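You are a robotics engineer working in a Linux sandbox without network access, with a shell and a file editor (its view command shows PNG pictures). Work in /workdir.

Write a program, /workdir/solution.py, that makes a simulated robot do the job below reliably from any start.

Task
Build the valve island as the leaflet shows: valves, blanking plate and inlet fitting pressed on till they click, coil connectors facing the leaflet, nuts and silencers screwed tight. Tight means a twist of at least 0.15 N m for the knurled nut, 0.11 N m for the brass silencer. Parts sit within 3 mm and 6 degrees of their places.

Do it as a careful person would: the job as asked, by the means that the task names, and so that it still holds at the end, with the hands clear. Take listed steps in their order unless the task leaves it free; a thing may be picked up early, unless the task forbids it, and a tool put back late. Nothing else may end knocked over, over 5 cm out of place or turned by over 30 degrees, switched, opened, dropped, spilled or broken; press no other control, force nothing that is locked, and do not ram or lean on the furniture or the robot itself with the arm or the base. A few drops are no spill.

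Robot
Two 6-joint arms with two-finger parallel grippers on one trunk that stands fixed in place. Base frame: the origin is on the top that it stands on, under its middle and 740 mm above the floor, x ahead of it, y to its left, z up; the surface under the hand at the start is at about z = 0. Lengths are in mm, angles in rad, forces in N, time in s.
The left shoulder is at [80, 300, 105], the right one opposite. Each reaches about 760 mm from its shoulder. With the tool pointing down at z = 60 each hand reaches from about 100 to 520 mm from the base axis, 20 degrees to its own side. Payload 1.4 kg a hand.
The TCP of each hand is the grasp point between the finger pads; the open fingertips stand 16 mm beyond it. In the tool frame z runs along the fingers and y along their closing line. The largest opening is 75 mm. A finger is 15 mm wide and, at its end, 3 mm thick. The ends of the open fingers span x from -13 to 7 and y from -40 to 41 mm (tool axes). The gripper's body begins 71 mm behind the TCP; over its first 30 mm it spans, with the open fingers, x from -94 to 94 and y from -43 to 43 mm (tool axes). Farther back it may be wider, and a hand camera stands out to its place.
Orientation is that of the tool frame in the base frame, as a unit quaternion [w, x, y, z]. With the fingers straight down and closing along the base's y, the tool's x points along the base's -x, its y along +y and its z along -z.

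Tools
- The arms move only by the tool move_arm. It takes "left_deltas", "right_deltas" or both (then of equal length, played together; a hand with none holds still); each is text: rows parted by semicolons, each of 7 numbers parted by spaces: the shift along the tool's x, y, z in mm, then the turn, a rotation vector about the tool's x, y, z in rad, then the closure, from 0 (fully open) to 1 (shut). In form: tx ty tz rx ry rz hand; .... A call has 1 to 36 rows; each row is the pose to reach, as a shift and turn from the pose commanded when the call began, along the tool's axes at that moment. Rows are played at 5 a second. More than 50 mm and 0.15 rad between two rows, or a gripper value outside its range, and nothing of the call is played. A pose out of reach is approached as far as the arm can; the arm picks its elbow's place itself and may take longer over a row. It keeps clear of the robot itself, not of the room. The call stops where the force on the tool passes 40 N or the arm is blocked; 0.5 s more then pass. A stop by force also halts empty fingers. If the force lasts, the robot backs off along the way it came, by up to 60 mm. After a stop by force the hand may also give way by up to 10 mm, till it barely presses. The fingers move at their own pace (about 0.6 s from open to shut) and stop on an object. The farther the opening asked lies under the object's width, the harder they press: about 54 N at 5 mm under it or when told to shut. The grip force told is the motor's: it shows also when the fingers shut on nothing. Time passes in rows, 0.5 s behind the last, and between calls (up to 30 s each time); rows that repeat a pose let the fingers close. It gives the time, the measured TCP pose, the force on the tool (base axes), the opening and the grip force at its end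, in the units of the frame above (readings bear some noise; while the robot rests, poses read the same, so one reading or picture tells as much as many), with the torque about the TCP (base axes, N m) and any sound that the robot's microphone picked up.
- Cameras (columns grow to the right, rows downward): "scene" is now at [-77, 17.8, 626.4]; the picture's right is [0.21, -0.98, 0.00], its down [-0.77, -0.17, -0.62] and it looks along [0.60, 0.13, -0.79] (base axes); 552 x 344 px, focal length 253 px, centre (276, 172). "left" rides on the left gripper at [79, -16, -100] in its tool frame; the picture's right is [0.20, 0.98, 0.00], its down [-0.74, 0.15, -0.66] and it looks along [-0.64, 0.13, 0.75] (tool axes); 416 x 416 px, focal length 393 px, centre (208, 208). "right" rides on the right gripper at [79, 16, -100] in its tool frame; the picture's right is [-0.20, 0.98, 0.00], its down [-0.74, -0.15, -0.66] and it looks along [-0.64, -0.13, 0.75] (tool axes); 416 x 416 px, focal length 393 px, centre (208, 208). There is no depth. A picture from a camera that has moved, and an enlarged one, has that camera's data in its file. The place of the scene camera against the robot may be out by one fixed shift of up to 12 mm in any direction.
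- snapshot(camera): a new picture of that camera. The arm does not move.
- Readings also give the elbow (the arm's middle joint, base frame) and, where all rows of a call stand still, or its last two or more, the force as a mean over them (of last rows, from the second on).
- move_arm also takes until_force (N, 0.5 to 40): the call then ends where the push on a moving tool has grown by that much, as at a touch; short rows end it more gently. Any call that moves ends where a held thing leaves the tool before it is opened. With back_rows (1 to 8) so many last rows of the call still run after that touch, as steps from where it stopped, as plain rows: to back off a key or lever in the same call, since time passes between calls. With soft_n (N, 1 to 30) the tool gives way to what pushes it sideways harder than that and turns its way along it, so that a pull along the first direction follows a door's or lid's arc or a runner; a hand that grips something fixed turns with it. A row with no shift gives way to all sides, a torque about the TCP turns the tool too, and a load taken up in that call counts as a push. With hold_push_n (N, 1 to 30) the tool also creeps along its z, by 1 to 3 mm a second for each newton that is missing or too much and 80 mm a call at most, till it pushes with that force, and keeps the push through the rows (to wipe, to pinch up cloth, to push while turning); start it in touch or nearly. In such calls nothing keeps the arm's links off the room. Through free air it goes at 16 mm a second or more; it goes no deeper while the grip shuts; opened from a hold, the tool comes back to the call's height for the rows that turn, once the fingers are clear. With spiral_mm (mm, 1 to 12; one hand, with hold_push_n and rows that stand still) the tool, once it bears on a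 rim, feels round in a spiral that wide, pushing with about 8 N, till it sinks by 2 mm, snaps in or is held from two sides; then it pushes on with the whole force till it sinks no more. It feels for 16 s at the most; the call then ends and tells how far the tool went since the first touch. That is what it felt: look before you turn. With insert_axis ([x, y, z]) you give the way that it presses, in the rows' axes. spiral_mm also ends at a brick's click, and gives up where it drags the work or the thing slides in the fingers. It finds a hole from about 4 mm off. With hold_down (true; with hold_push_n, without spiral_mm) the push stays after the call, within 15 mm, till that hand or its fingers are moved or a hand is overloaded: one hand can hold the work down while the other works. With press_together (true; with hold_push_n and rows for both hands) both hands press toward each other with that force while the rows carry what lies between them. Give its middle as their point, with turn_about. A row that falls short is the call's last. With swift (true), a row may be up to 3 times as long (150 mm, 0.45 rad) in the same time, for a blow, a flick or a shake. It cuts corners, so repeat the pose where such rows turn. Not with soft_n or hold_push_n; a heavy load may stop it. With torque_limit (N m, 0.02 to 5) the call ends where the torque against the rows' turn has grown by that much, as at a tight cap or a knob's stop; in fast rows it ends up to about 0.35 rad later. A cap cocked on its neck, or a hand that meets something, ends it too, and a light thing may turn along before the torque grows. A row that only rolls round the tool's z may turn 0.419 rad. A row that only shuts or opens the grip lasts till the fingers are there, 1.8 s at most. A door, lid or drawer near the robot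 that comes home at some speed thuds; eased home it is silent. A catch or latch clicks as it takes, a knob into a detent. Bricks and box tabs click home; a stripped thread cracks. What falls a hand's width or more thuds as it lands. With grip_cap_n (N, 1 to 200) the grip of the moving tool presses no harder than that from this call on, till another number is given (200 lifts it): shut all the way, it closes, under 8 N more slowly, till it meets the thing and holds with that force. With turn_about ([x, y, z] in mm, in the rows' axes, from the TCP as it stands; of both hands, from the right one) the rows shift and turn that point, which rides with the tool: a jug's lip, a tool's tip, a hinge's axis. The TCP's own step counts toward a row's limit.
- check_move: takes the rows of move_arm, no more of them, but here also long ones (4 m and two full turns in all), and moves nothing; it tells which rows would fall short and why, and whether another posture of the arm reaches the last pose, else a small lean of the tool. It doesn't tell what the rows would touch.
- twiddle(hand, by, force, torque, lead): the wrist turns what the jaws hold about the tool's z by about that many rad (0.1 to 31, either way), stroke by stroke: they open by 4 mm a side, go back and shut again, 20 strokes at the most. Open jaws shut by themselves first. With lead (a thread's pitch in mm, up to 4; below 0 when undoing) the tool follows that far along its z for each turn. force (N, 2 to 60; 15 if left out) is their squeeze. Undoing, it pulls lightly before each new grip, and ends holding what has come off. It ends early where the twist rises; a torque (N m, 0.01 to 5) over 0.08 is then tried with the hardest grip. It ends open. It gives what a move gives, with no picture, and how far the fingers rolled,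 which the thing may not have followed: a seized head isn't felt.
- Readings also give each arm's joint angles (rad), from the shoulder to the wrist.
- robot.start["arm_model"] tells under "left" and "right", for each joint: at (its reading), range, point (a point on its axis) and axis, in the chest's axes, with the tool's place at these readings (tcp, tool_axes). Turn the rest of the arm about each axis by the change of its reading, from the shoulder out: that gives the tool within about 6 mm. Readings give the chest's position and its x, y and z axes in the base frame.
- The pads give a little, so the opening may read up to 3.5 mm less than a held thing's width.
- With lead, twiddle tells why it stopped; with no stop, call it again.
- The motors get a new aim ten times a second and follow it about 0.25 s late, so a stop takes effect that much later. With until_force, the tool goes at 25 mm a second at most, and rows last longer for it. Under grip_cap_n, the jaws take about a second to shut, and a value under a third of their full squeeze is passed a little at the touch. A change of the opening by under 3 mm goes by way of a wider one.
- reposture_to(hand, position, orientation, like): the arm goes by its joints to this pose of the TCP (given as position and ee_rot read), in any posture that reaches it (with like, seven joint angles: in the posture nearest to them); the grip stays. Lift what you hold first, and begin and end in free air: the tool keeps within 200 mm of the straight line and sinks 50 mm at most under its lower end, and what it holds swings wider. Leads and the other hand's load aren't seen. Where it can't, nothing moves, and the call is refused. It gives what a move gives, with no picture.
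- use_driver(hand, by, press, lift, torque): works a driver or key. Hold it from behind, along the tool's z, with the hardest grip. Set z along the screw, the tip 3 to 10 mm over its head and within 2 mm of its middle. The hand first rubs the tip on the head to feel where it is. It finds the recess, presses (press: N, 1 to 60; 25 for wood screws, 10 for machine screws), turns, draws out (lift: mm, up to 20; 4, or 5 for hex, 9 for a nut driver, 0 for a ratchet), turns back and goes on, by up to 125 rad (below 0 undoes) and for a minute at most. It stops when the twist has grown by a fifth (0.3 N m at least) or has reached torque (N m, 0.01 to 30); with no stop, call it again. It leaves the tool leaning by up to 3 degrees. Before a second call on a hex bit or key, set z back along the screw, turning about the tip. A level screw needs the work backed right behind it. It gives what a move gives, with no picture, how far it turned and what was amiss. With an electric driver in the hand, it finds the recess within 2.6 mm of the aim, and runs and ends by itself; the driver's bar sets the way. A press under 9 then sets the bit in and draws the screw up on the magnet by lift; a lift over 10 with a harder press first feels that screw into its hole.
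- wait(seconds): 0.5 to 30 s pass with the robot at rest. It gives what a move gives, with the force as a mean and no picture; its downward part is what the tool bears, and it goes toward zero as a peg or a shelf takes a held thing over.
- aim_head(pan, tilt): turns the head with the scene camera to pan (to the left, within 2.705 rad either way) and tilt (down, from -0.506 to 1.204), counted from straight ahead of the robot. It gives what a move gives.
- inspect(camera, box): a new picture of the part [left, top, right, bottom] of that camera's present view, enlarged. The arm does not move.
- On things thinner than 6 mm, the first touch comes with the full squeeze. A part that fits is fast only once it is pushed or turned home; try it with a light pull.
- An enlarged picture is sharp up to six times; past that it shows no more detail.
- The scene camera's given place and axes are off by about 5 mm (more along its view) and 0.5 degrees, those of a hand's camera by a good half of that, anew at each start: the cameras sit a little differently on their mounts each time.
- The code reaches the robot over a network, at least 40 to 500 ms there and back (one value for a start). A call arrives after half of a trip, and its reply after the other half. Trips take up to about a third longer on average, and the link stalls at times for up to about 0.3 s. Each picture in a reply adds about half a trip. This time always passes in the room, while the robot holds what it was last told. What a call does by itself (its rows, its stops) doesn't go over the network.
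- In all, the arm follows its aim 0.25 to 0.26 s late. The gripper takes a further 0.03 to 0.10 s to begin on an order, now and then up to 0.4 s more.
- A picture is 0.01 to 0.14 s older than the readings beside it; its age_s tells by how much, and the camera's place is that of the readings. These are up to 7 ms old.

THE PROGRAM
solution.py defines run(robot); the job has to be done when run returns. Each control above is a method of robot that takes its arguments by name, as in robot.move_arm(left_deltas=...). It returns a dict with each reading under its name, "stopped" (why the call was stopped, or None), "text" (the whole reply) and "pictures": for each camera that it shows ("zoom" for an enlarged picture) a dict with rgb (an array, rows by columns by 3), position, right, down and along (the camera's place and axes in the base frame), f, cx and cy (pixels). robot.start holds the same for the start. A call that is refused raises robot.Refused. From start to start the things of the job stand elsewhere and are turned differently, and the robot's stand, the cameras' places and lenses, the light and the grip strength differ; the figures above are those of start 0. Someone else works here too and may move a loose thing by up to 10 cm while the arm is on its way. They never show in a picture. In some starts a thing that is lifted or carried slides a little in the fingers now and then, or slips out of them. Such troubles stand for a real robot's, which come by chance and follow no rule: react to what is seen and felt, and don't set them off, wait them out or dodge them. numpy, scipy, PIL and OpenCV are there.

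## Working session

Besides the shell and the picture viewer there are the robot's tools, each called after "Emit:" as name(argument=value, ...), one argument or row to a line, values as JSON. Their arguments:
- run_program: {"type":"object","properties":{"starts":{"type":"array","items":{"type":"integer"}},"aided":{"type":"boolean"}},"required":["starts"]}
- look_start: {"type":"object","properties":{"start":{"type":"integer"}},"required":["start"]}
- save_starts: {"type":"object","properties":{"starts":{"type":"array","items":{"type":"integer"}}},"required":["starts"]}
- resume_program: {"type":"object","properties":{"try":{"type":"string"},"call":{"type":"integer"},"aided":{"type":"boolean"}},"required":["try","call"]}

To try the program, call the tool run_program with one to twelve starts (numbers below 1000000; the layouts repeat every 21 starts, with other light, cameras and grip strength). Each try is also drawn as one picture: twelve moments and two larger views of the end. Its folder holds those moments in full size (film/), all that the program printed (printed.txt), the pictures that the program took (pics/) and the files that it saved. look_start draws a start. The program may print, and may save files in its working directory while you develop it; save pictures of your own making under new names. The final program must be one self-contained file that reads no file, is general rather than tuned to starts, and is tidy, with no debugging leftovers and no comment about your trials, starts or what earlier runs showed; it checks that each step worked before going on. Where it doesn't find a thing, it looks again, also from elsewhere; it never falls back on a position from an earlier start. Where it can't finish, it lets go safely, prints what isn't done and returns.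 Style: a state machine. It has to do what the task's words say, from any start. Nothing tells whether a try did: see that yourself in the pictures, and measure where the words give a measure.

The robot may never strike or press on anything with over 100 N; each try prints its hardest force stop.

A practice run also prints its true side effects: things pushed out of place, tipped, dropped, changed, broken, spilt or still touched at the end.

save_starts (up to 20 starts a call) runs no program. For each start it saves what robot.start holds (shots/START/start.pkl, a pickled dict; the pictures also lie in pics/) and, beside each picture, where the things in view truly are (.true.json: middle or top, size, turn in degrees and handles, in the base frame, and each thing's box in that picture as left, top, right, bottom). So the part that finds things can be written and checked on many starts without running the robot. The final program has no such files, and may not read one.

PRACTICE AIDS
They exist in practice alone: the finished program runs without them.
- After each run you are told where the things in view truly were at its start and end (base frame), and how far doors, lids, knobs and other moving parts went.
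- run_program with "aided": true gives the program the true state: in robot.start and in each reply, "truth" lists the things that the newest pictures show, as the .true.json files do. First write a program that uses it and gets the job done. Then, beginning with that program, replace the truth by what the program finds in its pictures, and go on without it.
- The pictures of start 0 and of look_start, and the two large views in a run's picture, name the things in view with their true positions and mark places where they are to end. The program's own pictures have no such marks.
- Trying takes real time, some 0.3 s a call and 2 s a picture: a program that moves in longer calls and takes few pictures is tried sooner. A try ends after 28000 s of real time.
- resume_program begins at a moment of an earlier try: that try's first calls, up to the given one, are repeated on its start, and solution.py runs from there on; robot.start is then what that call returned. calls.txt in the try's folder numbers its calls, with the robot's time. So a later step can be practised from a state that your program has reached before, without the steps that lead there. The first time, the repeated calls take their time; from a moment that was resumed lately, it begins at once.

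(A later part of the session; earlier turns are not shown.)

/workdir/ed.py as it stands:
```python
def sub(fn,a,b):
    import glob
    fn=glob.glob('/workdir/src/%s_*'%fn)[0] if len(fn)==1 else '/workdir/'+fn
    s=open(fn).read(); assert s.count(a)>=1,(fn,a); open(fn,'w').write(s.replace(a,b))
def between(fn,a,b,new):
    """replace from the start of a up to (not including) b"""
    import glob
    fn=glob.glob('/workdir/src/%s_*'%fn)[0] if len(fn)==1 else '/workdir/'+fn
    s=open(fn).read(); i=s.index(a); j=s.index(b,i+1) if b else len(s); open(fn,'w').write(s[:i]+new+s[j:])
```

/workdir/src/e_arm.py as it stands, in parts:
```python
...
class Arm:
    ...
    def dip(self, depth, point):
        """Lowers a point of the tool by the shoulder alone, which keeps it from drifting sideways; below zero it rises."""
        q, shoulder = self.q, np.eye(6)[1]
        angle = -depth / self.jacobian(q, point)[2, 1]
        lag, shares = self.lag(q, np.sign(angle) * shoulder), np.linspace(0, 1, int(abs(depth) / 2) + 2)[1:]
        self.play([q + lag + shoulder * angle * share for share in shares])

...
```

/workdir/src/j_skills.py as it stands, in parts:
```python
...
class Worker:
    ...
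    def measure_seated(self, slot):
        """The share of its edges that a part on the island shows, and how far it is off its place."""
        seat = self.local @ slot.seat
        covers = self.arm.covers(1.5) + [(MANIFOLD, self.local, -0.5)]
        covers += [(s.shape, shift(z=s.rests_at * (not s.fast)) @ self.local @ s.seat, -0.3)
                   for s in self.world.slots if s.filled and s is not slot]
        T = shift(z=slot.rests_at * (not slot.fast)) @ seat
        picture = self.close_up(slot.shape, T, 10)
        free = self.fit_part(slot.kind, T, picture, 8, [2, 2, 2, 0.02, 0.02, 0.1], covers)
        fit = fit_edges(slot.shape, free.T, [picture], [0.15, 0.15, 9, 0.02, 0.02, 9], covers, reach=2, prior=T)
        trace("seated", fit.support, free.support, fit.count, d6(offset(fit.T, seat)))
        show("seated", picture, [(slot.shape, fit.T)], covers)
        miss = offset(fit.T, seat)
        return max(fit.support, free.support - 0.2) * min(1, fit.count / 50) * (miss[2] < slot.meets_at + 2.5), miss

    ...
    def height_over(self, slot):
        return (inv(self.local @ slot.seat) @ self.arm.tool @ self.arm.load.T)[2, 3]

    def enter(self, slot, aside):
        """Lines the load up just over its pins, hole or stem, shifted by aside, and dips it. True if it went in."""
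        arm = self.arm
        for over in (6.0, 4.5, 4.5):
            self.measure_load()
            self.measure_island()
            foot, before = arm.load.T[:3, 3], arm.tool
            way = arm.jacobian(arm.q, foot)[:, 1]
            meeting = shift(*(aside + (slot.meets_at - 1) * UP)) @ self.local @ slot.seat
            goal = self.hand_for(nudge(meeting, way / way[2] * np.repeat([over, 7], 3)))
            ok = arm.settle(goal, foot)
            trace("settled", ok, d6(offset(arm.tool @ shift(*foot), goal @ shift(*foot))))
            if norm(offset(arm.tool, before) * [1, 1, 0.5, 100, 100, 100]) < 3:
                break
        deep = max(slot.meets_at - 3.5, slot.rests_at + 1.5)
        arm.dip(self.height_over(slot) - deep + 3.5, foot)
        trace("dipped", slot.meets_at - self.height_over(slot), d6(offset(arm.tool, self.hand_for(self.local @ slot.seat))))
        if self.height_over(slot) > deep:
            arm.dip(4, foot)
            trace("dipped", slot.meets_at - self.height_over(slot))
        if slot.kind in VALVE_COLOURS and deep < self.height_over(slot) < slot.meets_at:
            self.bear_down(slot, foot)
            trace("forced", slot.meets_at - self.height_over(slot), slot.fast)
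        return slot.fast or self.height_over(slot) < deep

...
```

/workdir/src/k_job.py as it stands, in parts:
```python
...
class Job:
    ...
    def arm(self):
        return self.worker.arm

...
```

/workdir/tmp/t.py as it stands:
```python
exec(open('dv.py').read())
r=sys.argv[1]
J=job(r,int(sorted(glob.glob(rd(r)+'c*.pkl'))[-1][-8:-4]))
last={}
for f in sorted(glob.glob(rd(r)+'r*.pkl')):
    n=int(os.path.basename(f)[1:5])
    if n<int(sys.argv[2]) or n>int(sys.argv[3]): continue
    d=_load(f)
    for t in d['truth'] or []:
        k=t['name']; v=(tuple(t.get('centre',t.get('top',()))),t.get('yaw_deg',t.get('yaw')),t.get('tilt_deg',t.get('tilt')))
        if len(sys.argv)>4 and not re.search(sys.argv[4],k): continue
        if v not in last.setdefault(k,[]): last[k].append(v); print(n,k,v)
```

```bash
cd /workdir && for d in runs/04[234]_*; do awk '/^==/{s=$4" "$5} s=="INSERT coil" && /^dipped/{printf "%s ", $2} s=="SEAT coil" && /^down/{printf "[%s]; ", $4}' $d/log.txt; done; echo; cat src/e_arm.py
```

```text
2.24 2.23 2.68 2.68 6.73 [3.2]; 6.72 [4.6]; 5.65 [3.2]; 5.92 [2.1]; 6.04 [1.6]; 7.56 [2.3]; 5.62 [4.4]; 4.42 [4.2]; 9.53 [-0.1]; 6.75 [7.3]; 7.16 [5.7]; 9.62 [0.7]; 4.02 [2.2]; 5.85 [3.6]; 5.38 [4.3]; 5.83 [3.4]; 9.84 [9.3]; 8.06 [3.6]; 6.67 [-0.0]; 7.85 [0.4]; 2.28 3.01 2.19 2.09 4.99 [7.6]; 6.71 [6.5]; 4.47 [2.7]; 5.11 [3.0]; 6.07 [4.3]; 7.09 [3.6]; 5.48 [4.4]; 4.02 [-0.1]; 7.60 [-0.1]; 5.42 [-1.0]; 5.74 [-0.0]; 6.96 [25.0]; 7.13 [5.5]; 8.27 [-0.3]; 7.82 [2.8]; 6.98 [-0.8]; 8.50 [0.3]; 6.00 [0.2]; 4.90 [3.5]; 5.79 [4.7]; 6.54 [5.9]; 6.43 [5.4]; 5.56 [2.2]; -0.53 -0.45 6.61 [27.9]; 6.80 [0.2]; 8.36 [0.2]; 7.06 [1.9]; 8.14 [0.1]; 6.94 [0.1]; 6.28 [0.6]; 7.12 [4.3]; 4.23 [2.7]; 5.70 [1.7]; -0.84 -0.94 3.86 [1.7]; 6.25 [7.1]; 7.70 [7.5]; 2.36 2.36 2.33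 2.58 4.48 [5.0]; 3.61 [3.6]; 5.62 [5.4]; 4.66 [5.7]; 4.92 [6.2]; 6.00 [-0.1]; 5.52 [-0.2]; 4.83 [-0.2]; 3.06 2.86 3.70 [32.7]; 7.68 [4.1]; 6.85 [0.4]; 5.43 [0.3]; 6.06 [4.1]; 1.79 1.79 1.83 1.73 5.02 [4.7]; 7.04 [4.6]; 4.99 [4.9]; 4.58 [5.7]; 4.55 [0.6]; 4.55 [3.0]; 4.02 [4.7]; 1.98 1.77 2.24 2.14 4.90 [6.0]; 4.25 [2.7]; 6.92 [3.2]; 4.62 [0.9]; 4.13 [2.5]; 5.39 [6.3]; 
# ----------------------------------------------------------------------------------------------------------
# The arms
# ----------------------------------------------------------------------------------------------------------

UPPER_ARM, FOREARM, FOREARM_BEND, WRIST_LINK = 264.0, math.hypot(245, 60), math.atan2(60, 245), 74.0
SHOULDER_OUT, SHOULDER_UP = 20.0, 105.0
WRIST_TO_TCP = np.array([44.0, 0.0, 166.3])
PAD, TIP = np.array([-2.0, 0.0, 8.0]), np.array([1.0, 0.0, 16.0])
FULL_OPENING, EMPTY = 75.0, 4.0

# What separates the true arm from its motors: six joint offsets, a shift and a tilt of its foot against the head
# camera's view, and the sag of the three pitch joints. The robot's readings are set to be right in one posture.
ERROR_USUAL = np.r_[0, 0, 0, -2 * DEG, np.zeros(10)]
ERROR_SPREAD = np.r_[np.array([1, 1, 1, 3.5, 2, 3]) * DEG, 9, 9, 5, np.array([0.4, 0.4, 0.4, 0.4, 0.5]) * DEG]
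TRUE_POSTURE = np.array([0.0, 0.44, 1.33, 1.38, 0.0, 0.0])

# The joints are springs (N mm per rad) with friction: they stop short of their aim, and a pulse must pass a floor.
STIFFNESS = np.array([80, 80, 80, 10, 10, 10]) * 1000.0
FRICTION_LAG = np.array([0.38, 0.16, 0.88, 0.68, 0.72, 0.74]) * DEG
PULSE_FLOOR, PULSE_GAIN = np.array([1.35, 1.45, 1.4, 1.05, 1.05, 1.18]), np.array([1.6, 1.35, 1.45, 2.1, 2.2, 1.9])


class Trouble(Exception):
    """A step did not work; the state machine decides what to do about it."""


class NoWay(Trouble):
    """No posture or route was found, and nothing has moved."""


def quaternion_matrix(q):
    q = np.asarray(q, float)
    return rot(unit(q[1:]) * 2 * math.atan2(norm(q[1:]), q[0]))


def matrix_quaternion(T):
    v = rotvec(T)
    return [math.cos(norm(v) / 2), *map(float, unit(v) * math.sin(norm(v) / 2))]


def pointing_down(yaw, tilt=0.0):
    """The tool's orientation with its fingers down, their ends swung by tilt toward the heading yaw."""
    return rz(yaw) @ ry(math.pi - tilt)


class Arm:
    """One arm. Its joints q are: azimuth, shoulder, elbow, wrist pitch, wrist swing and roll, alike on both sides."""

    def __init__(self, robot, side):
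        self.robot, self.side = robot, side
        self.sign = -1 if side == "left" else 1
        self.foot = np.r_[robot.start["arm_model"][side]["point"][0][:2], 0.0]
        ranges = np.array(robot.start["arm_model"][side]["range"])[[0, 1, 3, 4, 5, 6]]
        ranges[0], ranges[4] = np.sort(self.sign * ranges[0]), ranges[4] - math.pi / 2
        self.low, self.high = ranges.T
        self.assume(ERROR_USUAL)
        self.sightings, self.mount_support = [], 0.5
        self.opening, self.clicks = FULL_OPENING, []
        self.table, self.load, self.calibrated = None, None, False
        self.note(robot.start)
        self.commanded = self.told
        self.swung_out, self.drawn_in = self.parking(-self.sign * 70 * DEG, 262), self.parking(self.q[0], 142)
        self.home = self.drawn_in
        self.mount = self.told_mount = inv(self.told) @ Picture(robot.start["pictures"][side]).camera

    # Kinematics

    def link_poses(self, q):
        """The upper arm at the shoulder, the forearm at the elbow, the wrist and the tool, for one posture or many."""
        azimuth, shoulder, elbow, pitch, swing, roll = np.transpose(q)
        turn, hand = rz(azimuth), rx(swing) @ rz(roll)
        upper = pose(turn @ ry(shoulder), self.foot + turn @ [SHOULDER_OUT, 0, SHOULDER_UP])
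        fore = upper @ pose(ry(elbow), (0, 0, UPPER_ARM))
        wrist = fore @ pose(ry(pitch), (-FOREARM * math.sin(FOREARM_BEND), 0, FOREARM * math.cos(FOREARM_BEND)))
        return upper, fore, wrist, wrist @ pose(hand, hand @ WRIST_TO_TCP + WRIST_LINK * UP)

    def tool_pose(self, q):
        return self.link_poses(q)[3]

    def joints_for(self, T, least_bend=0.0):
        """The inverse of tool_pose, for one pose or many; where one is out of reach, the arm stretches toward it."""
        x, y, z = (T[..., :3, 3] - T[..., :3, :3] @ WRIST_TO_TCP - self.foot).T
        radius, rows = np.hypot(x, y), np.swapaxes(T.T, 0, 1)
        ahead, aside = (x * rows[0] + y * rows[1]) / radius, (x * rows[1] - y * rows[0]) / radius
        pitch = np.arctan2(ahead[2], rows[2, 2]) % (2 * math.pi)
        out, up = radius - SHOULDER_OUT - WRIST_LINK * np.sin(pitch), z - SHOULDER_UP - WRIST_LINK * np.cos(pitch)
        cosine = (out * out + up * up - UPPER_ARM ** 2 - FOREARM ** 2) / (2 * UPPER_ARM * FOREARM)
        bend = np.arccos(np.clip(cosine, -1, math.cos(least_bend)))
        shoulder = np.arctan2(out, up) - np.arctan2(FOREARM * np.sin(bend), UPPER_ARM + FOREARM * np.cos(bend))
        elbow = bend + FOREARM_BEND
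        return np.array([np.arctan2(y, x), shoulder, elbow, pitch - shoulder - elbow,
                         -np.arcsin(np.clip(aside[2], -1, 1)), np.arctan2(aside[0], aside[1])]).T

    @staticmethod
    def joint_errors(q, errors):
        levers = np.sin(np.cumsum(q[..., 1:4], -1) - [0, FOREARM_BEND, 0]) - [0, 1, 0]
        loads = levers @ np.array([[1, 0, 0], [0.5, 1, 0], [0.2, 0.4, 1]])
        return errors[:6] + (errors[11:] * loads) @ np.eye(3, 6, 1)

    def foot_error(self, errors):
        R = rx(errors[9]) @ ry(errors[10])
        return pose(R, self.foot + errors[6:9] - R @ self.foot)

    def reading_bias(self, errors):
        """The shift from the tool's pose as the robot tells it to where the motors alone would put it."""
        q = TRUE_POSTURE
        return shift(*(self.tool_pose(q) - self.tool_pose(q + self.joint_errors(q, errors)))[:3, 3])

    def assume(self, errors):
        """Near the straight arm the readings part from the hand, and the sooner the greater their bias is."""
        self.errors, self.bias, self.stand = errors, self.reading_bias(errors), self.foot_error(errors)
        self.low[2] = FOREARM_BEND + math.hypot(10 * DEG, math.sqrt(norm(self.bias[:3, 3]) / 200))

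    def true_pose(self, q):
        return self.stand @ self.tool_pose(q + self.joint_errors(q, self.errors))

    def reckoned(self, q):
        """The joints as the robot reckons them; it is these that it keeps within their ranges and off itself."""
        return self.joints_for(inv(self.bias) @ self.tool_pose(q))

    def within_range(self, T, margin):
        """The poses nearest to these at which all joints keep a margin to their ends."""
        low, high = self.low + margin, self.high - margin
        return self.tool_pose(self.joints_for(T, low[2] - FOREARM_BEND).clip(low, high))

    def rooms(self, q):
        """How far each joint is from its ends; the elbow needs more room toward the straight arm."""
        both = np.array([q + self.joint_errors(q, self.errors), self.reckoned(q)])
        return np.minimum((both - self.low) / [1, 1, 4, 1, 1, 1], self.high - both).min(0)

    def postures(self, T):
        """The joints that truly bring the tool to one pose or many, and the least room that they have to their ends."""
        true = self.joints_for(inv(self.stand) @ T)
        q = true - self.joint_errors(true - self.errors[:6], self.errors)
        return q, self.rooms(q).min(-1)

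    def solve(self, T, margin=DEG):
        q, room = self.postures(T)
        if np.min(room) < margin:
            raise Trouble("a pose is out of reach")
        return q

    def above(self, T, heights):
        """Postures so far over the pose T, along the pads; the tool leans where it has to, and backs off the arm's base."""
        out = (T[:3, 3] - self.foot) * [1, 1, 0]
        leaning = np.array([nudge(T, np.r_[0, 0, 0, np.cross(unit(out), UP) * lean * DEG]) for lean in range(45)])
        way = UP + np.clip((150 - norm(out)) / 50, 0, 1) * unit(out)
        way -= T[:3, 1] * (way @ T[:3, 1])
        options = (self.postures(shift(*way * height) @ leaning) for height in heights)
        return [q[np.argmax(np.minimum(room, 2.5 * DEG))] for q, room in options]

    def parking(self, azimuth, radius):
        return self.joints_for(pose(pointing_down(azimuth), self.foot + rz(azimuth) @ [radius, 0, 140]))

    def shapes_at(self, poses, opening):
        hand = (finger_shape(round(opening)), GRIPPER, CAMERAS[self.side])
        return [(shape, poses[3]) for shape in hand] + list(zip(LINKS, poses))[::-1]

    def body(self, q, opening):
        """The shapes of the fingers, the gripper, the camera, the wrist, the forearm and the upper arm."""
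        return self.shapes_at(self.stand @ np.array(self.link_poses(q + self.joint_errors(q, self.errors))), opening)

    def self_gap(self, q, arms):
        """How far, as the robot reckons it, the hand keeps off the pole, the arm's own base and the other arm, parked."""
        body = self.shapes_at(self.link_poses(self.reckoned(q)), 40)
        robot = [(POLE, pose()), body[5]] + [(FOOT, shift(*arm.foot)) for arm in arms]
        robot += [link for arm in arms if arm is not self for link in arm.body(arm.home, arm.width)]
        return gap(body[:4], robot, 45)

    def jacobian(self, q, point=(0, 0, 0)):
        """Shift of a point of the tool, and turn of the tool, for each joint."""
        at = shift(*point)
        here = self.true_pose(q) @ at
        return np.array([offset(T, here) for T in self.true_pose(q + 1e-5 * np.eye(6)) @ at]).T / 1e-5

    @property
    def q(self):
        return self.joints_for(self.bias @ self.told)

    @property
    def aim(self):
        return self.joints_for(self.bias @ self.commanded)

    @property
    def tool(self):
        return self.true_pose(self.q)

    def learn(self, tool, spread):
        """Takes in where the camera says that the tool truly is, and fits the arm's errors to all such sightings."""
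        spread = spread + np.diag(np.array([0.8, 0.8, 0.8, 0.004, 0.004, 0.004]) ** 2)
        others = [s for s in self.sightings if apart(s[0], self.told, 200) > 30]
        self.sightings = others[:4] + others[4:][-12:] + [(self.told, tool, np.linalg.inv(np.linalg.cholesky(spread)))]
        told, seen, whitening = zip(*self.sightings)

        def misses(scaled):
            errors = ERROR_USUAL + scaled * ERROR_SPREAD
            q = self.joints_for(self.reading_bias(errors) @ told)
            expected = self.foot_error(errors) @ self.tool_pose(q + self.joint_errors(q, errors))
            return np.array([white @ offset(a, b) for white, a, b in zip(whitening, seen, expected)])

        scaled = (self.errors - ERROR_USUAL) / ERROR_SPREAD
        for turn in range(3):
            miss = misses(scaled)
            trust = 1 / np.sqrt(1 + (norm(miss) / 6) ** 2) if turn else np.ones(len(miss))
            J = np.array([((misses(scaled + d) - miss) * trust[:, None]).ravel() / 1e-4
                          for d in 1e-4 * np.eye(len(scaled))]).T
            scaled = scaled - np.linalg.solve(J.T @ J + np.eye(len(scaled)),
                                              J.T @ (miss * trust[:, None]).ravel() + scaled)
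        self.assume(ERROR_USUAL + scaled * ERROR_SPREAD)

    # Readings and pictures

    def note(self, reply):
        self.told = pose(quaternion_matrix(reply[self.side + "_ee_rot"]), reply[self.side + "_position"])
        self.width, self.squeeze = reply[self.side + "_gripper_width"], reply[self.side + "_grasp_force"]
        self.force, self.moment = np.array(reply[self.side + "_ft_force"]), np.array(reply[self.side + "_moment"])
        self.text, self.stopped = reply["text"], reply["stopped"]
        self.listen(reply)

    def listen(self, reply):
        """Notes where the hand was when a catch was heard to take hold (snap) or to let go (pop)."""
        sounds = re.findall(r"snap|pop", " ".join(re.findall(r"heard:.*", reply["text"])))
        self.clicks += [(apply(self.tool, PAD), sound) for sound in sorted(sounds, reverse=True)]

    def picture(self, points=None, margin=0.0):
        """A picture of the hand's camera once it has stopped swaying, enlarged round these points if any are given."""
        for _ in range(4):
            if points is None:
                reply = self.robot.snapshot(camera=self.side)
            else:
                whole = Picture(self.robot.start["pictures"][self.side], self.tool @ self.mount)
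                reply = self.robot.inspect(camera=self.side, box=zoom_box(whole, points, margin))
            picture = Picture(reply["pictures"][self.side if points is None else "zoom"])
            self.listen(reply)
            before, self.told = self.told, picture.camera @ inv(self.told_mount)
            picture.camera = self.tool @ self.mount
            if apart(before, self.told, 200) < 3:
                break
            trace("swaying", apart(before, self.told, 200))
            self.note(self.robot.wait(seconds=0.5))
        return picture

    def covers(self, margin=1.0):
        """The fingers, the gripper and the load, as things that hide edges from the hand's camera."""
        load = [(self.load.shape, self.tool @ self.load.T, margin)] if self.load else []
        return [(finger_shape(round(self.width, 1)), self.tool, margin), (GRIPPER, self.tool, margin)] + load

    def find_fingers(self):
        """Finds the camera's true place on the hand from the open fingertips."""
        tool, outline = self.tool, fingertip_outline(self.width)
        tips = apply(tool, [[0, side * self.width / 2, 6] for side in (-1, 1)])
        pictures, fits = [self.picture(tip, 18) for tip in tips], []
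        for tip, picture in zip(tips, pictures):
            slid = apply(search(outline, tool, picture, tip, 11, grain=0.5) @ inv(tool), tip) - tip
            fits.append(fit_edges(outline, shift(*slid) @ tool, pictures, [4, 4, 4, 1e-5, 1e-5, 1e-5], reach=4, rounds=7))
        fit = max(fits, key=lambda f: f.support)
        trace("finger fit", [f.support for f in fits])
        show("finger0", pictures[0], [(outline, fit.T)])
        show("finger1", pictures[1], [(outline, fit.T)])
        if fit.support > self.mount_support:
            self.mount, self.mount_support = inv(fit.T) @ tool @ self.mount, fit.support

    # Moving

    def anchor(self):
        """Makes the pose that the arm stands in the commanded one, so that the next rows start from a known pose."""
        T = self.within_range(self.told, DEG)
        try:
            self.note(self.robot.reposture_to(hand=self.side, position=T[:3, 3].tolist(),
                                              orientation=matrix_quaternion(T)))
            self.commanded = T
        except self.robot.Refused:
            if self.stopped or "out of reach" in self.text:
                self.commanded = self.told

    def rows(self, poses, openings):
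        """The text that commands these poses; a turn runs on past half a circle, rather than jump to the other side."""
        rows, turn = [], np.zeros(3)
        for D, opening in zip(inv(self.commanded) @ poses, openings):
            turns = rotvec(D) - np.outer([0, 2 * math.pi], unit(rotvec(D)))
            turn = turns[norm(turns - turn).argmin()]
            rows.append(" ".join(f"{v:.6f}" for v in (*D[:3, 3], *turn, 1 - opening / FULL_OPENING)))
        return "; ".join(rows)

    def in_steps(self, path, pace=1):
        """The poses to command for a row of postures, with as many put between as the length of a row asks for."""
        steps = [self.commanded]
        for a, b in zip([self.aim, *path], path):
            n, excess = 0, 2.0
            while excess > 1:
                n = max(n + 1, int(n * excess))
                poses = self.within_range(inv(self.bias) @ self.tool_pose(np.linspace(a, b, n + 1)), 0.004)
                moves = np.array([offset(B, A) for A, B in zip(poses, poses[1:])])
                excess = max(norm(moves[:, :3]).max() / 42, norm(moves[:, 3:]).max() / 0.13) / pace
            steps += list(poses[1:])
        return np.array(steps[1:])

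    def play(self, path, opening=None, pace=1.0, pressing=False, **options):
        """Commands a row of joint postures, with what it takes to bear the load. False if the arm fell short."""
        if self.load:
            path = [self.pushing(q, -WEIGHTS[self.load.kind], self.load.middle) for q in path]
        if pace > 1:
            options["swift"] = True
        steps = self.in_steps(path, pace)
        wanted = np.atleast_1d(self.opening if opening is None else opening).clip(0, FULL_OPENING)
        openings = np.r_[wanted, np.full(len(steps) - len(wanted), wanted[-1])]
        for i in range(0, len(steps), 36):
            rows = self.rows(steps[i:i + 36], openings[i:i + 36])
            self.note(self.robot.move_arm(**{self.side + "_deltas": rows}, **options))
            self.commanded, self.opening = steps[i:i + 36][-1], float(openings[i:i + 36][-1])
            if self.load and self.width < EMPTY:
                raise Trouble(f"the {self.load.kind} has slipped out")
            if self.stopped and "blocked" not in self.stopped and not pressing:
                raise Trouble(f"the {self.side} arm was stopped: {self.stopped}")
            if self.stopped or "out of reach" in self.text:
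                self.anchor()
                return False
        return True

    def permits(self, path, last=36):
        """Whether the robot, which keeps the arm off itself, would play so many last rows of a path in full."""
        steps = self.in_steps(path, 2.5)
        if len(steps) > 36:
            steps = np.concatenate([steps[np.linspace(0, len(steps) - 11, 26).astype(int)], steps[-10:]])
        reply = self.robot.check_move(**{self.side + "_deltas": self.rows(steps, [self.opening] * len(steps))})
        short = re.search(r"fall short: row [\d, ]*?(\d+) \(", reply["text"])
        return not short or int(short[1]) <= len(steps) - last

    @staticmethod
    def lag(q, ways):
        """How far friction holds each joint back when it moves these ways; it grows with the weight on the joint."""
        upper, fore, hand = np.sin(np.cumsum(q[1:4]) - [0, FOREARM_BEND, 0])
        weight = np.abs([0, upper + 0.7 * fore + 0.15 * hand, 1, hand, 0, 0])
        return ways * (FRICTION_LAG + weight * ([0, 1.02, 0, 0.2, 0, 0] - ways * [0, 0.22, 0.1, 0.15, 0, 0]) * DEG)

    def settle(self, T, point=(0, 0, 0), across=0.4, along=2.0, turn=1.0 * DEG):
        """Brings a point of the tool to where the pose T has it, within so much across and along the way it dips.

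        Friction holds a joint against small commands, so it is tapped along by short pulses, and only as many
        joints as the remaining miss needs are moved.
        """
        def excess(d):
            return max(norm(d[:2]), abs(d[2]), norm(d[3:]))

        boost = np.ones(6)
        for _ in range(12):
            q = self.q
            J, measure = self.jacobian(q, point), np.eye(6)
            measure[:2, 2] = -J[:2, 1] / J[2, 1]
            measure /= np.array([across, across, along, turn, turn, turn])[:, None]
            J, miss = measure @ J, measure @ offset(T @ shift(*point), self.tool @ shift(*point))
            if excess(miss) < 1:
                return True
            for joints in ([3, 4], [0, 3], [0, 3, 4, 5], [0, 1, 3, 4, 5], [0, 1, 2, 3, 4, 5]):
                free = np.isin(range(6), joints)
                for _ in range(2):
                    A = J * free
                    step = np.linalg.solve(A.T @ A + np.eye(6) / (6 * DEG) ** 2, A.T @ miss)
                    free &= self.rooms(q + step + self.lag(q, np.sign(step))) > 0
                if excess(miss - J @ step) < 0.75:
                    break
            step *= min(1.0, 2.5 * DEG / np.abs(step).max()) * (np.abs(step) > 0.03 * DEG)
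            lag = self.lag(q, np.sign(step)) * boost
            rows = [lag * PULSE_FLOOR + PULSE_GAIN * step]
            if np.abs(step[:3]).max() > 0.6 * DEG:
                rows = [lag + step * share for share in (0.5, 1, 1)]
            if not step.any() or not self.play(q + [*rows, step]):
                return False
            short = (step - (self.q - q)) * np.sign(step) / (np.abs(step) + 0.1 * DEG)
            boost = (boost + 0.18 * short.clip(-1, 1)).clip(0.6, 1.7)
        return False

    def line(self, start, end, step):
        """Joint postures along the straight way between two true poses of the tool."""
        d = offset(end, start)
        n = int(max(norm(d[:3]) / step, norm(d[3:]) / 0.1)) + 1
        return self.solve(np.array([nudge(start, d * (i + 1) / n) for i in range(n)]), -2 * DEG)

    def follow(self, path, opening=None, pace=1.0):
        """Plays a path with each joint sent ahead by what friction holds it back."""
        ways = np.clip(np.diff([self.q, *path], axis=0) / (0.4 * DEG), -1, 1)
        ahead = [q + 0.9 * self.lag(q, way) for q, way in zip(path, ways)]
        return self.play(ahead + [ahead[-1], path[-1]], opening, pace)

    def dip(self, depth, point):
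        """Lowers a point of the tool by the shoulder alone, which keeps it from drifting sideways; below zero it rises."""
        q, shoulder = self.q, np.eye(6)[1]
        angle = -depth / self.jacobian(q, point)[2, 1]
        lag, shares = self.lag(q, np.sign(angle) * shoulder), np.linspace(0, 1, int(abs(depth) / 2) + 2)[1:]
        self.play([q + lag + shoulder * angle * share for share in shares])

    def pushing(self, q, force, point):
        """The aim with which a point of the tool bears down with this force while the joints stand at q."""
        return q - self.jacobian(q, point)[2] * force / STIFFNESS

    def push(self, force, point):
        aim = self.pushing(self.q, force, point)
        self.play([*np.linspace(self.aim, aim, 4)[1:], aim], pressing=True)

    def grip(self, openings, force=200.0):
        """Moves the fingers through these openings while the joints rest where they are."""
        return self.play([self.q] * len(openings), openings, grip_cap_n=force)

awk: fatal: cannot open file `runs/043_start138/log.txt' for reading: No such file or directory
```

```bash
cd /workdir && cat > tmp/e.py <<'E'
from ed import *
sub("j", """        deep = max(slot.meets_at - 3.5, slot.rests_at + 1.5)
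        arm.dip(self.height_over(slot) - deep + 3.5, foot)
""", """        deep = max(slot.meets_at - (5.5 if slot.kind == "coil" else 3.5), slot.rests_at + 1.5)
        arm.dip(self.height_over(slot) - max(slot.meets_at - 7, slot.rests_at - 2), foot)
""")
sub("j", "(miss[2] < slot.meets_at + 2.5), miss", "(-6 < miss[2] < slot.meets_at + 2.5), miss")
E
./py tmp/e.py; ./py tmp/t.py 044_start142 0 2100 plate | head -70; ./lf 044_start142 440 580
```

```text
45 blanking plate ((643.0, 531.0, 8.0), 125.0, 0)
487 blanking plate ((642.0, 530.0, 24.0), 125.0, 1)
496 blanking plate ((615.0, 514.0, 13.0), 138.0, 90)
514 blanking plate ((615.0, 515.0, 37.0), 82.0, 90)
519 blanking plate ((239.0, 30.0, 41.0), 60.0, 91)
526 blanking plate ((236.0, 25.0, 35.0), 60.0, 90)
540 blanking plate ((236.0, 25.0, 56.0), 60.0, 90)
544 blanking plate ((213.0, -39.0, 44.0), 119.0, 90)
552 blanking plate ((214.0, -41.0, 35.0), 120.0, 90)
564 blanking plate ((213.0, -39.0, 57.0), 120.0, 90)
569 blanking plate ((291.0, 305.0, 69.0), 45.0, 2)
578 blanking plate ((295.0, 306.0, 61.0), 45.0, 5)
587 blanking plate ((297.0, 304.0, 62.0), 45.0, 3)
591 blanking plate ((296.0, 304.0, 61.0), 45.0, 3)
598 blanking plate ((299.0, 303.0, 59.0), 45.0, 3)
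603 blanking plate ((295.0, 303.0, 59.0), 45.0, 4)
607 blanking plate ((291.0, 306.0, 59.0), 45.0, 4)
614 blanking plate ((297.0, 302.0, 61.0), 45.0, 3)
618 blanking plate ((295.0, 305.0, 60.0), 46.0, 4)
630 blanking plate ((299.0, 298.0, 61.0), 45.0, 2)
636 blanking plate ((294.0, 306.0, 60.0), 45.0, 3)
644 blanking plate ((297.0, 303.0, 61.0), 45.0, 2)
648 blanking plate ((294.0, 308.0, 59.0), 45.0, 4)
652 blanking plate ((296.0, 305.0, 58.0), 45.0, 4)
660 blanking plate ((300.0, 300.0, 61.0), 45.0, 2)
667 blanking plate ((293.0, 303.0, 62.0), 45.0, 5)
680 blanking plate ((292.0, 303.0, 69.0), 45.0, 2)
690 blanking plate ((295.0, 304.0, 60.0), 44.0, 4)
697 blanking plate ((295.0, 305.0, 59.0), 45.0, 5)
703 blanking plate ((296.0, 305.0, 60.0), 45.0, 3)
710 blanking plate ((296.0, 305.0, 60.0), 45.0, 1)
713 blanking plate ((294.0, 304.0, 60.0), 45.0, 3)
720 blanking plate ((296.0, 304.0, 61.0), 45.0, 2)
726 blanking plate ((296.0, 302.0, 56.0), 45.0, 5)
734 blanking plate ((297.0, 301.0, 59.0), 46.0, 6)
739 blanking plate ((294.0, 305.0, 58.0), 46.0, 5)
743 blanking plate ((291.0, 307.0, 58.0), 45.0, 4)
751 blanking plate ((294.0, 307.0, 60.0), 46.0, 3)
757 blanking plate ((297.0, 305.0, 60.0), 45.0, 5)
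763 blanking plate ((301.0, 301.0, 61.0), 45.0, 3)
771 blanking plate ((290.0, 306.0, 60.0), 45.0, 4)
784 blanking plate ((218.0, -42.0, 46.0), 119.0, 92)
791 blanking plate ((218.0, -45.0, 35.0), 119.0, 90)
802 blanking plate ((217.0, -44.0, 54.0), 119.0, 90)
807 blanking plate ((291.0, 304.0, 68.0), 45.0, 3)
816 blanking plate ((294.0, 306.0, 59.0), 45.0, 4)
824 blanking plate ((294.0, 307.0, 60.0), 46.0, 2)
833 blanking plate ((293.0, 308.0, 58.0), 45.0, 4)
843 blanking plate ((293.0, 308.0, 60.0), 46.0, 3)
848 blanking plate ((293.0, 306.0, 60.0), 45.0, 4)
855 blanking plate ((296.0, 299.0, 60.0), 45.0, 5)
859 blanking plate ((293.0, 306.0, 58.0), 45.0, 5)
867 blanking plate ((293.0, 307.0, 57.0), 46.0, 5)
878 blanking plate ((297.0, 300.0, 60.0), 45.0, 5)
882 blanking plate ((291.0, 307.0, 59.0), 45.0, 5)
889 blanking plate ((293.0, 309.0, 60.0), 46.0, 5)
896 blanking plate ((294.0, 309.0, 60.0), 45.0, 5)
906 blanking plate ((297.0, 303.0, 59.0), 45.0, 5)
913 blanking plate ((291.0, 304.0, 60.0), 45.0, 4)
914 blanking plate ((292.0, 304.0, 60.0), 45.0, 4)
919 blanking plate ((294.0, 303.0, 58.0), 45.0, 4)
930 blanking plate ((292.0, 306.0, 68.0), 45.0, 1)
941 blanking plate ((293.0, 307.0, 59.0), 45.0, 5)
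949 blanking plate ((294.0, 308.0, 59.0), 46.0, 3)
958 blanking plate ((293.0, 309.0, 60.0), 45.0, 3)
965 blanking plate ((293.0, 308.0, 59.0), 46.0, 2)
971 blanking plate ((292.0, 308.0, 61.0), 45.0, 3)
978 blanking plate ((295.0, 300.0, 60.0), 45.0, 4)
983 blanking plate ((296.0, 303.0, 60.0), 45.0, 2)
993 blanking plate ((300.0, 298.0, 60.0), 45.0, 4)
== 453 t882 SEAT fitting;down [0.1 0.4 1.2 0.5 -0.2 30.0] ();  !457 heard: snap;pushed [0.5 0.6 -0.1 0.4 -0.3 30.4] ()
 460 t895 CHOOSE fitting
 460 t895 VERIFY fitting;island 0.99 167 [0.4 -0.4 0.2 -0.1 0.0 0];seated 0.84 0.85 405 [0.1 -0.1 0.3 -0.4 -0.1 31.8]
 462 t895 CHOOSE fitting
 462 t895 EXAMINE plate;examine plate ((0.64 [10.8 3.7 0.0 0 0 -0.4]))
 465 t905 CHOOSE plate
 465 t905 FETCH plate;fetch left plate tilt -50.31 width 26 44 4.17 False;locate 0.81 [-3.8 -2.6 4.2 -0.3 0.4 0.5];load 0.82 [0.6 0.0 -0.4 -0.6 -0.4 0] 25.40
 487 t941 SET_DOWN plate;  !489 stopped in row 9 (left hand): the held thing left the tool; the commanded pose is now the mea;TROUBLE the plate has slipped out
 489 t945 RECOVER plate
 491 t949 EXAMINE plate;confirm plate 0.42 [615.4 518.7 12.9] 0.82 294;examine plate ((0.42 [67.7 23.7 7.2 -30.6 107.4 107.4]))
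 496 t955 CHOOSE plate
 496 t955 EXAMINE plate;examine plate ((0.52 [0.8 -0.5 -0.1 0 -0.1 -0.2]))
 499 t959 CHOOSE plate
 499 t959 FETCH plate;fetch left plate tilt -50.49 width 16 34 5.43 False;locate 0.85 [-4.0 -2.9 2.7 -0.1 0.2 0.3];locate 0.76 [1.3 -1.2 -0.3 0.2 0.3 -0.3];load 0.68 [-0.5 -0.8 -0.5 0.5 -1.8 0.2] 15.50
 514 t985 SET_DOWN plate;load 0.68 [-1.0 -0.2 0.9 0 -2.2 0.3] 15.50;set down [-2.0 -1.5 5.5 -0.9 1.0 0.1]
 523 t1009 EXAMINE plate;examine plate ((0.52 [-15.6 4.1 0.2 1.7 1.4 179.6]))
 526 t1015 CHOOSE plate
 526 t1015 FETCH plate;fetch left plate tilt 0.10 width 26 44 9.00 False;locate 0.72 [-1.7 1.1 3.3 -0.8 -0.5 1.1];locate 0.81 [-0.7 0.0 -0.4 -0.1 -0.2 0.2];load 0.78 [-0.9 0.2 0.2 0.3 0.5 0] 25.40
 540 t1038 SET_DOWN plate;load 0.72 [-2.1 0.5 2.4 -0.3 1.5 0.2] 25.40;set down [2.1 1.0 1.7 0 0.0 -0.1]
 549 t1057 EXAMINE plate;examine plate ((0.71 [-0.1 -2.4 0.4 0.2 0 1.2]))
 552 t1061 CHOOSE plate
 552 t1061 FETCH plate;fetch left plate tilt -49.94 width 26 44 9.00 True;locate 0.74 [-2.0 3.5 4.3 0.3 -0.9 -1.5];locate 0.92 [-1.2 -1.1 0.0 -0.6 1.0 1.0];load 0.82 [0.7 0.3 -0.2 -0.6 1.1 -0.9] 25.60
 564 t1084 INSERT plate;sight 0.97 375 [-0.3 0.1 1.2 0 -0.3 -0.1];load 0.81 [-2.4 0.2 -2.7 -0.2 0.4 -0.5] 25.40;island 0.97 384 [0.0 0 -0.4 0.0 0.0 0.1];settled True [0.4 0.4 1.3 -0.2 -0.1 0];load 0.81 [0.0 -0.1 -0.1 0.3 -0.2 0.4] 25.40;island 0.96 350 [0.2 -0.9 -0.5 0 -0.1 0];settled True [-0.2 0 -0.5 0.1 0.5 -0.5];dipped 0.60 [0.6 -0.3 6.6 -0.8 0.1 -0.1];dipped 0.33;load 0.80 [0 -0.2 0 0.2 -0.1 0.4] 25.40;island 0.97 346 [0.0 -1.1 -0.2 0 0 -0.1];settled True [0.2 0.5 0.7 -0.1 0.2 0.1];load 0.86 [0.0 0.1 -0.1 -0.4 0 -0.3] 25.40;island 0.98 344 [0.2 0.2 -0.6 0 -0.1 0.2];settled True [0.3 0.3 0.6 0.2 -0.1 -0.4];dipped -0.37 [3.4 -0.7 7.6 -1.7 -1.0 -0.4];dipped -0.87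;load 0.78 [0.5 -0.1 -1.8 -0.5 -2.5 -0.1] 25.40;island 0.98 323 [0.2 -0.8 -0.2 0 0.0 0];settled True [0.1 0.1 0.5 -0.4 0.4 -0.5];load 0.83 [2.0 0.2 4.4 0.4 1.9 0.1] 25.40;island 0.96 351 [0.0 -0.4 -0.2 0 0.1 0.0];settled True [-0.1 -0.1 -0.2 -0.4 -0.6 0.3];load 0.82 [-2.5 0 -2.4 0 1.4 -0.3] 25.40;island 0.97 355 [-0.1 0.2 -0.8 0 0.1 0.2];settled True [0.5 0.3 1.0 -0.3 -0.7 -0.2];dipped 0.23 [0.7 -2.2 7.0 -1.4 -1.4 -0.3];dipped -0.33;load 0.90 [-0.1 -0.1 0.3 0.2 0.0 0.4] 25.40;island 0.96 334 [0.1 -0.1 -0.2 0 0 0.1];settled True [-0.3 0.1 -0.4 -0.2 -0.4 0.1];load 0.80 [0.1 -0.2 -0.2 0.6 0.1 0.3] 25.40;island 0.97 351 [0.3 -1.0 -0.3 0 -0.1 -0.1];settled True [-0.3 -0.1 -0.4 0.2 -0.3 0.1];dipped 0.78 [2.4 -3.2 6.4 -1.2 -1.4 0.2];dipped 0.22;load 0.89 [0.0 0.0 -0.4 -0.2 -1.5 0.1] 25.40;island 0.96 342 [0 -0.3 -0.2 0 0.0 0.2];settled True [0.3 0.1 0.2 -0.2 -0.4 -0.4];load 0.81 [0.0 0.1 0.3 -0.6 1.2 -0.6] 25.40;island 0.98 349 [0.1 -0.4 -0.5 0 0.0 0.1];settled True [0.6 0.3 1.0 -0.5 -0.1 -0.3];dipped 0.58 [0.7 -0.3 6.6 -1.9 -0.5 -0.2];dipped 0.05;load 0.86 [2.6 0.1 2.7 0.1 0.8 -0.1] 25.40;island 0.97 352 [0.1 -1.0 -0.1 0 0 -0.1];settled True [-0.2 -0.5 -1.7 -0.7 -0.2 0.3];load 0.83 [-2.6 -0.1 -2.5 -0.2 0.2 -0.1] 25.40;island 0.97 365 [0.2 -0.9 -0.5 0 0 -0.1];settled True [-0.3 0.1 0.1 -0.8 0.1 0];load 0.84 [-0.1 -0.1 0.1 0.4 -0.3 0.5] 25.40;island 0.97 343 [0.3 -0.5 -0.2 0 -0.1 0.0];settled True [-0.4 -0.1 -0.2 -0.1 -0.1 -0.1];dipped 1.02 [3.2 -1.8 6.2 -1.6 -1.2 -0.3];dipped 0.51;load 0.86 [-0.3 0.1 1.2 0.2 1.3 0] 25.40;island 0.98 334 [0.1 -1.3 0.0 0 0 -0.1];settled True [0 0.1 0 -0.4 -0.4 0.2];load 0.76 [0.3 -0.2 -1.3 0.5 -1.5 0.4] 25.40;island 0.96 361 [0.2 -0.5 -0.5 -0.1 0 -0.1];settled True [0.0 -0.2 0.6 0.3 0.3 -0.4];dipped 1.23 [-0.3 -0.4 6.0 -0.4 0.1 0];dipped 1.06;TROUBLE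 the plate does not go in;
```

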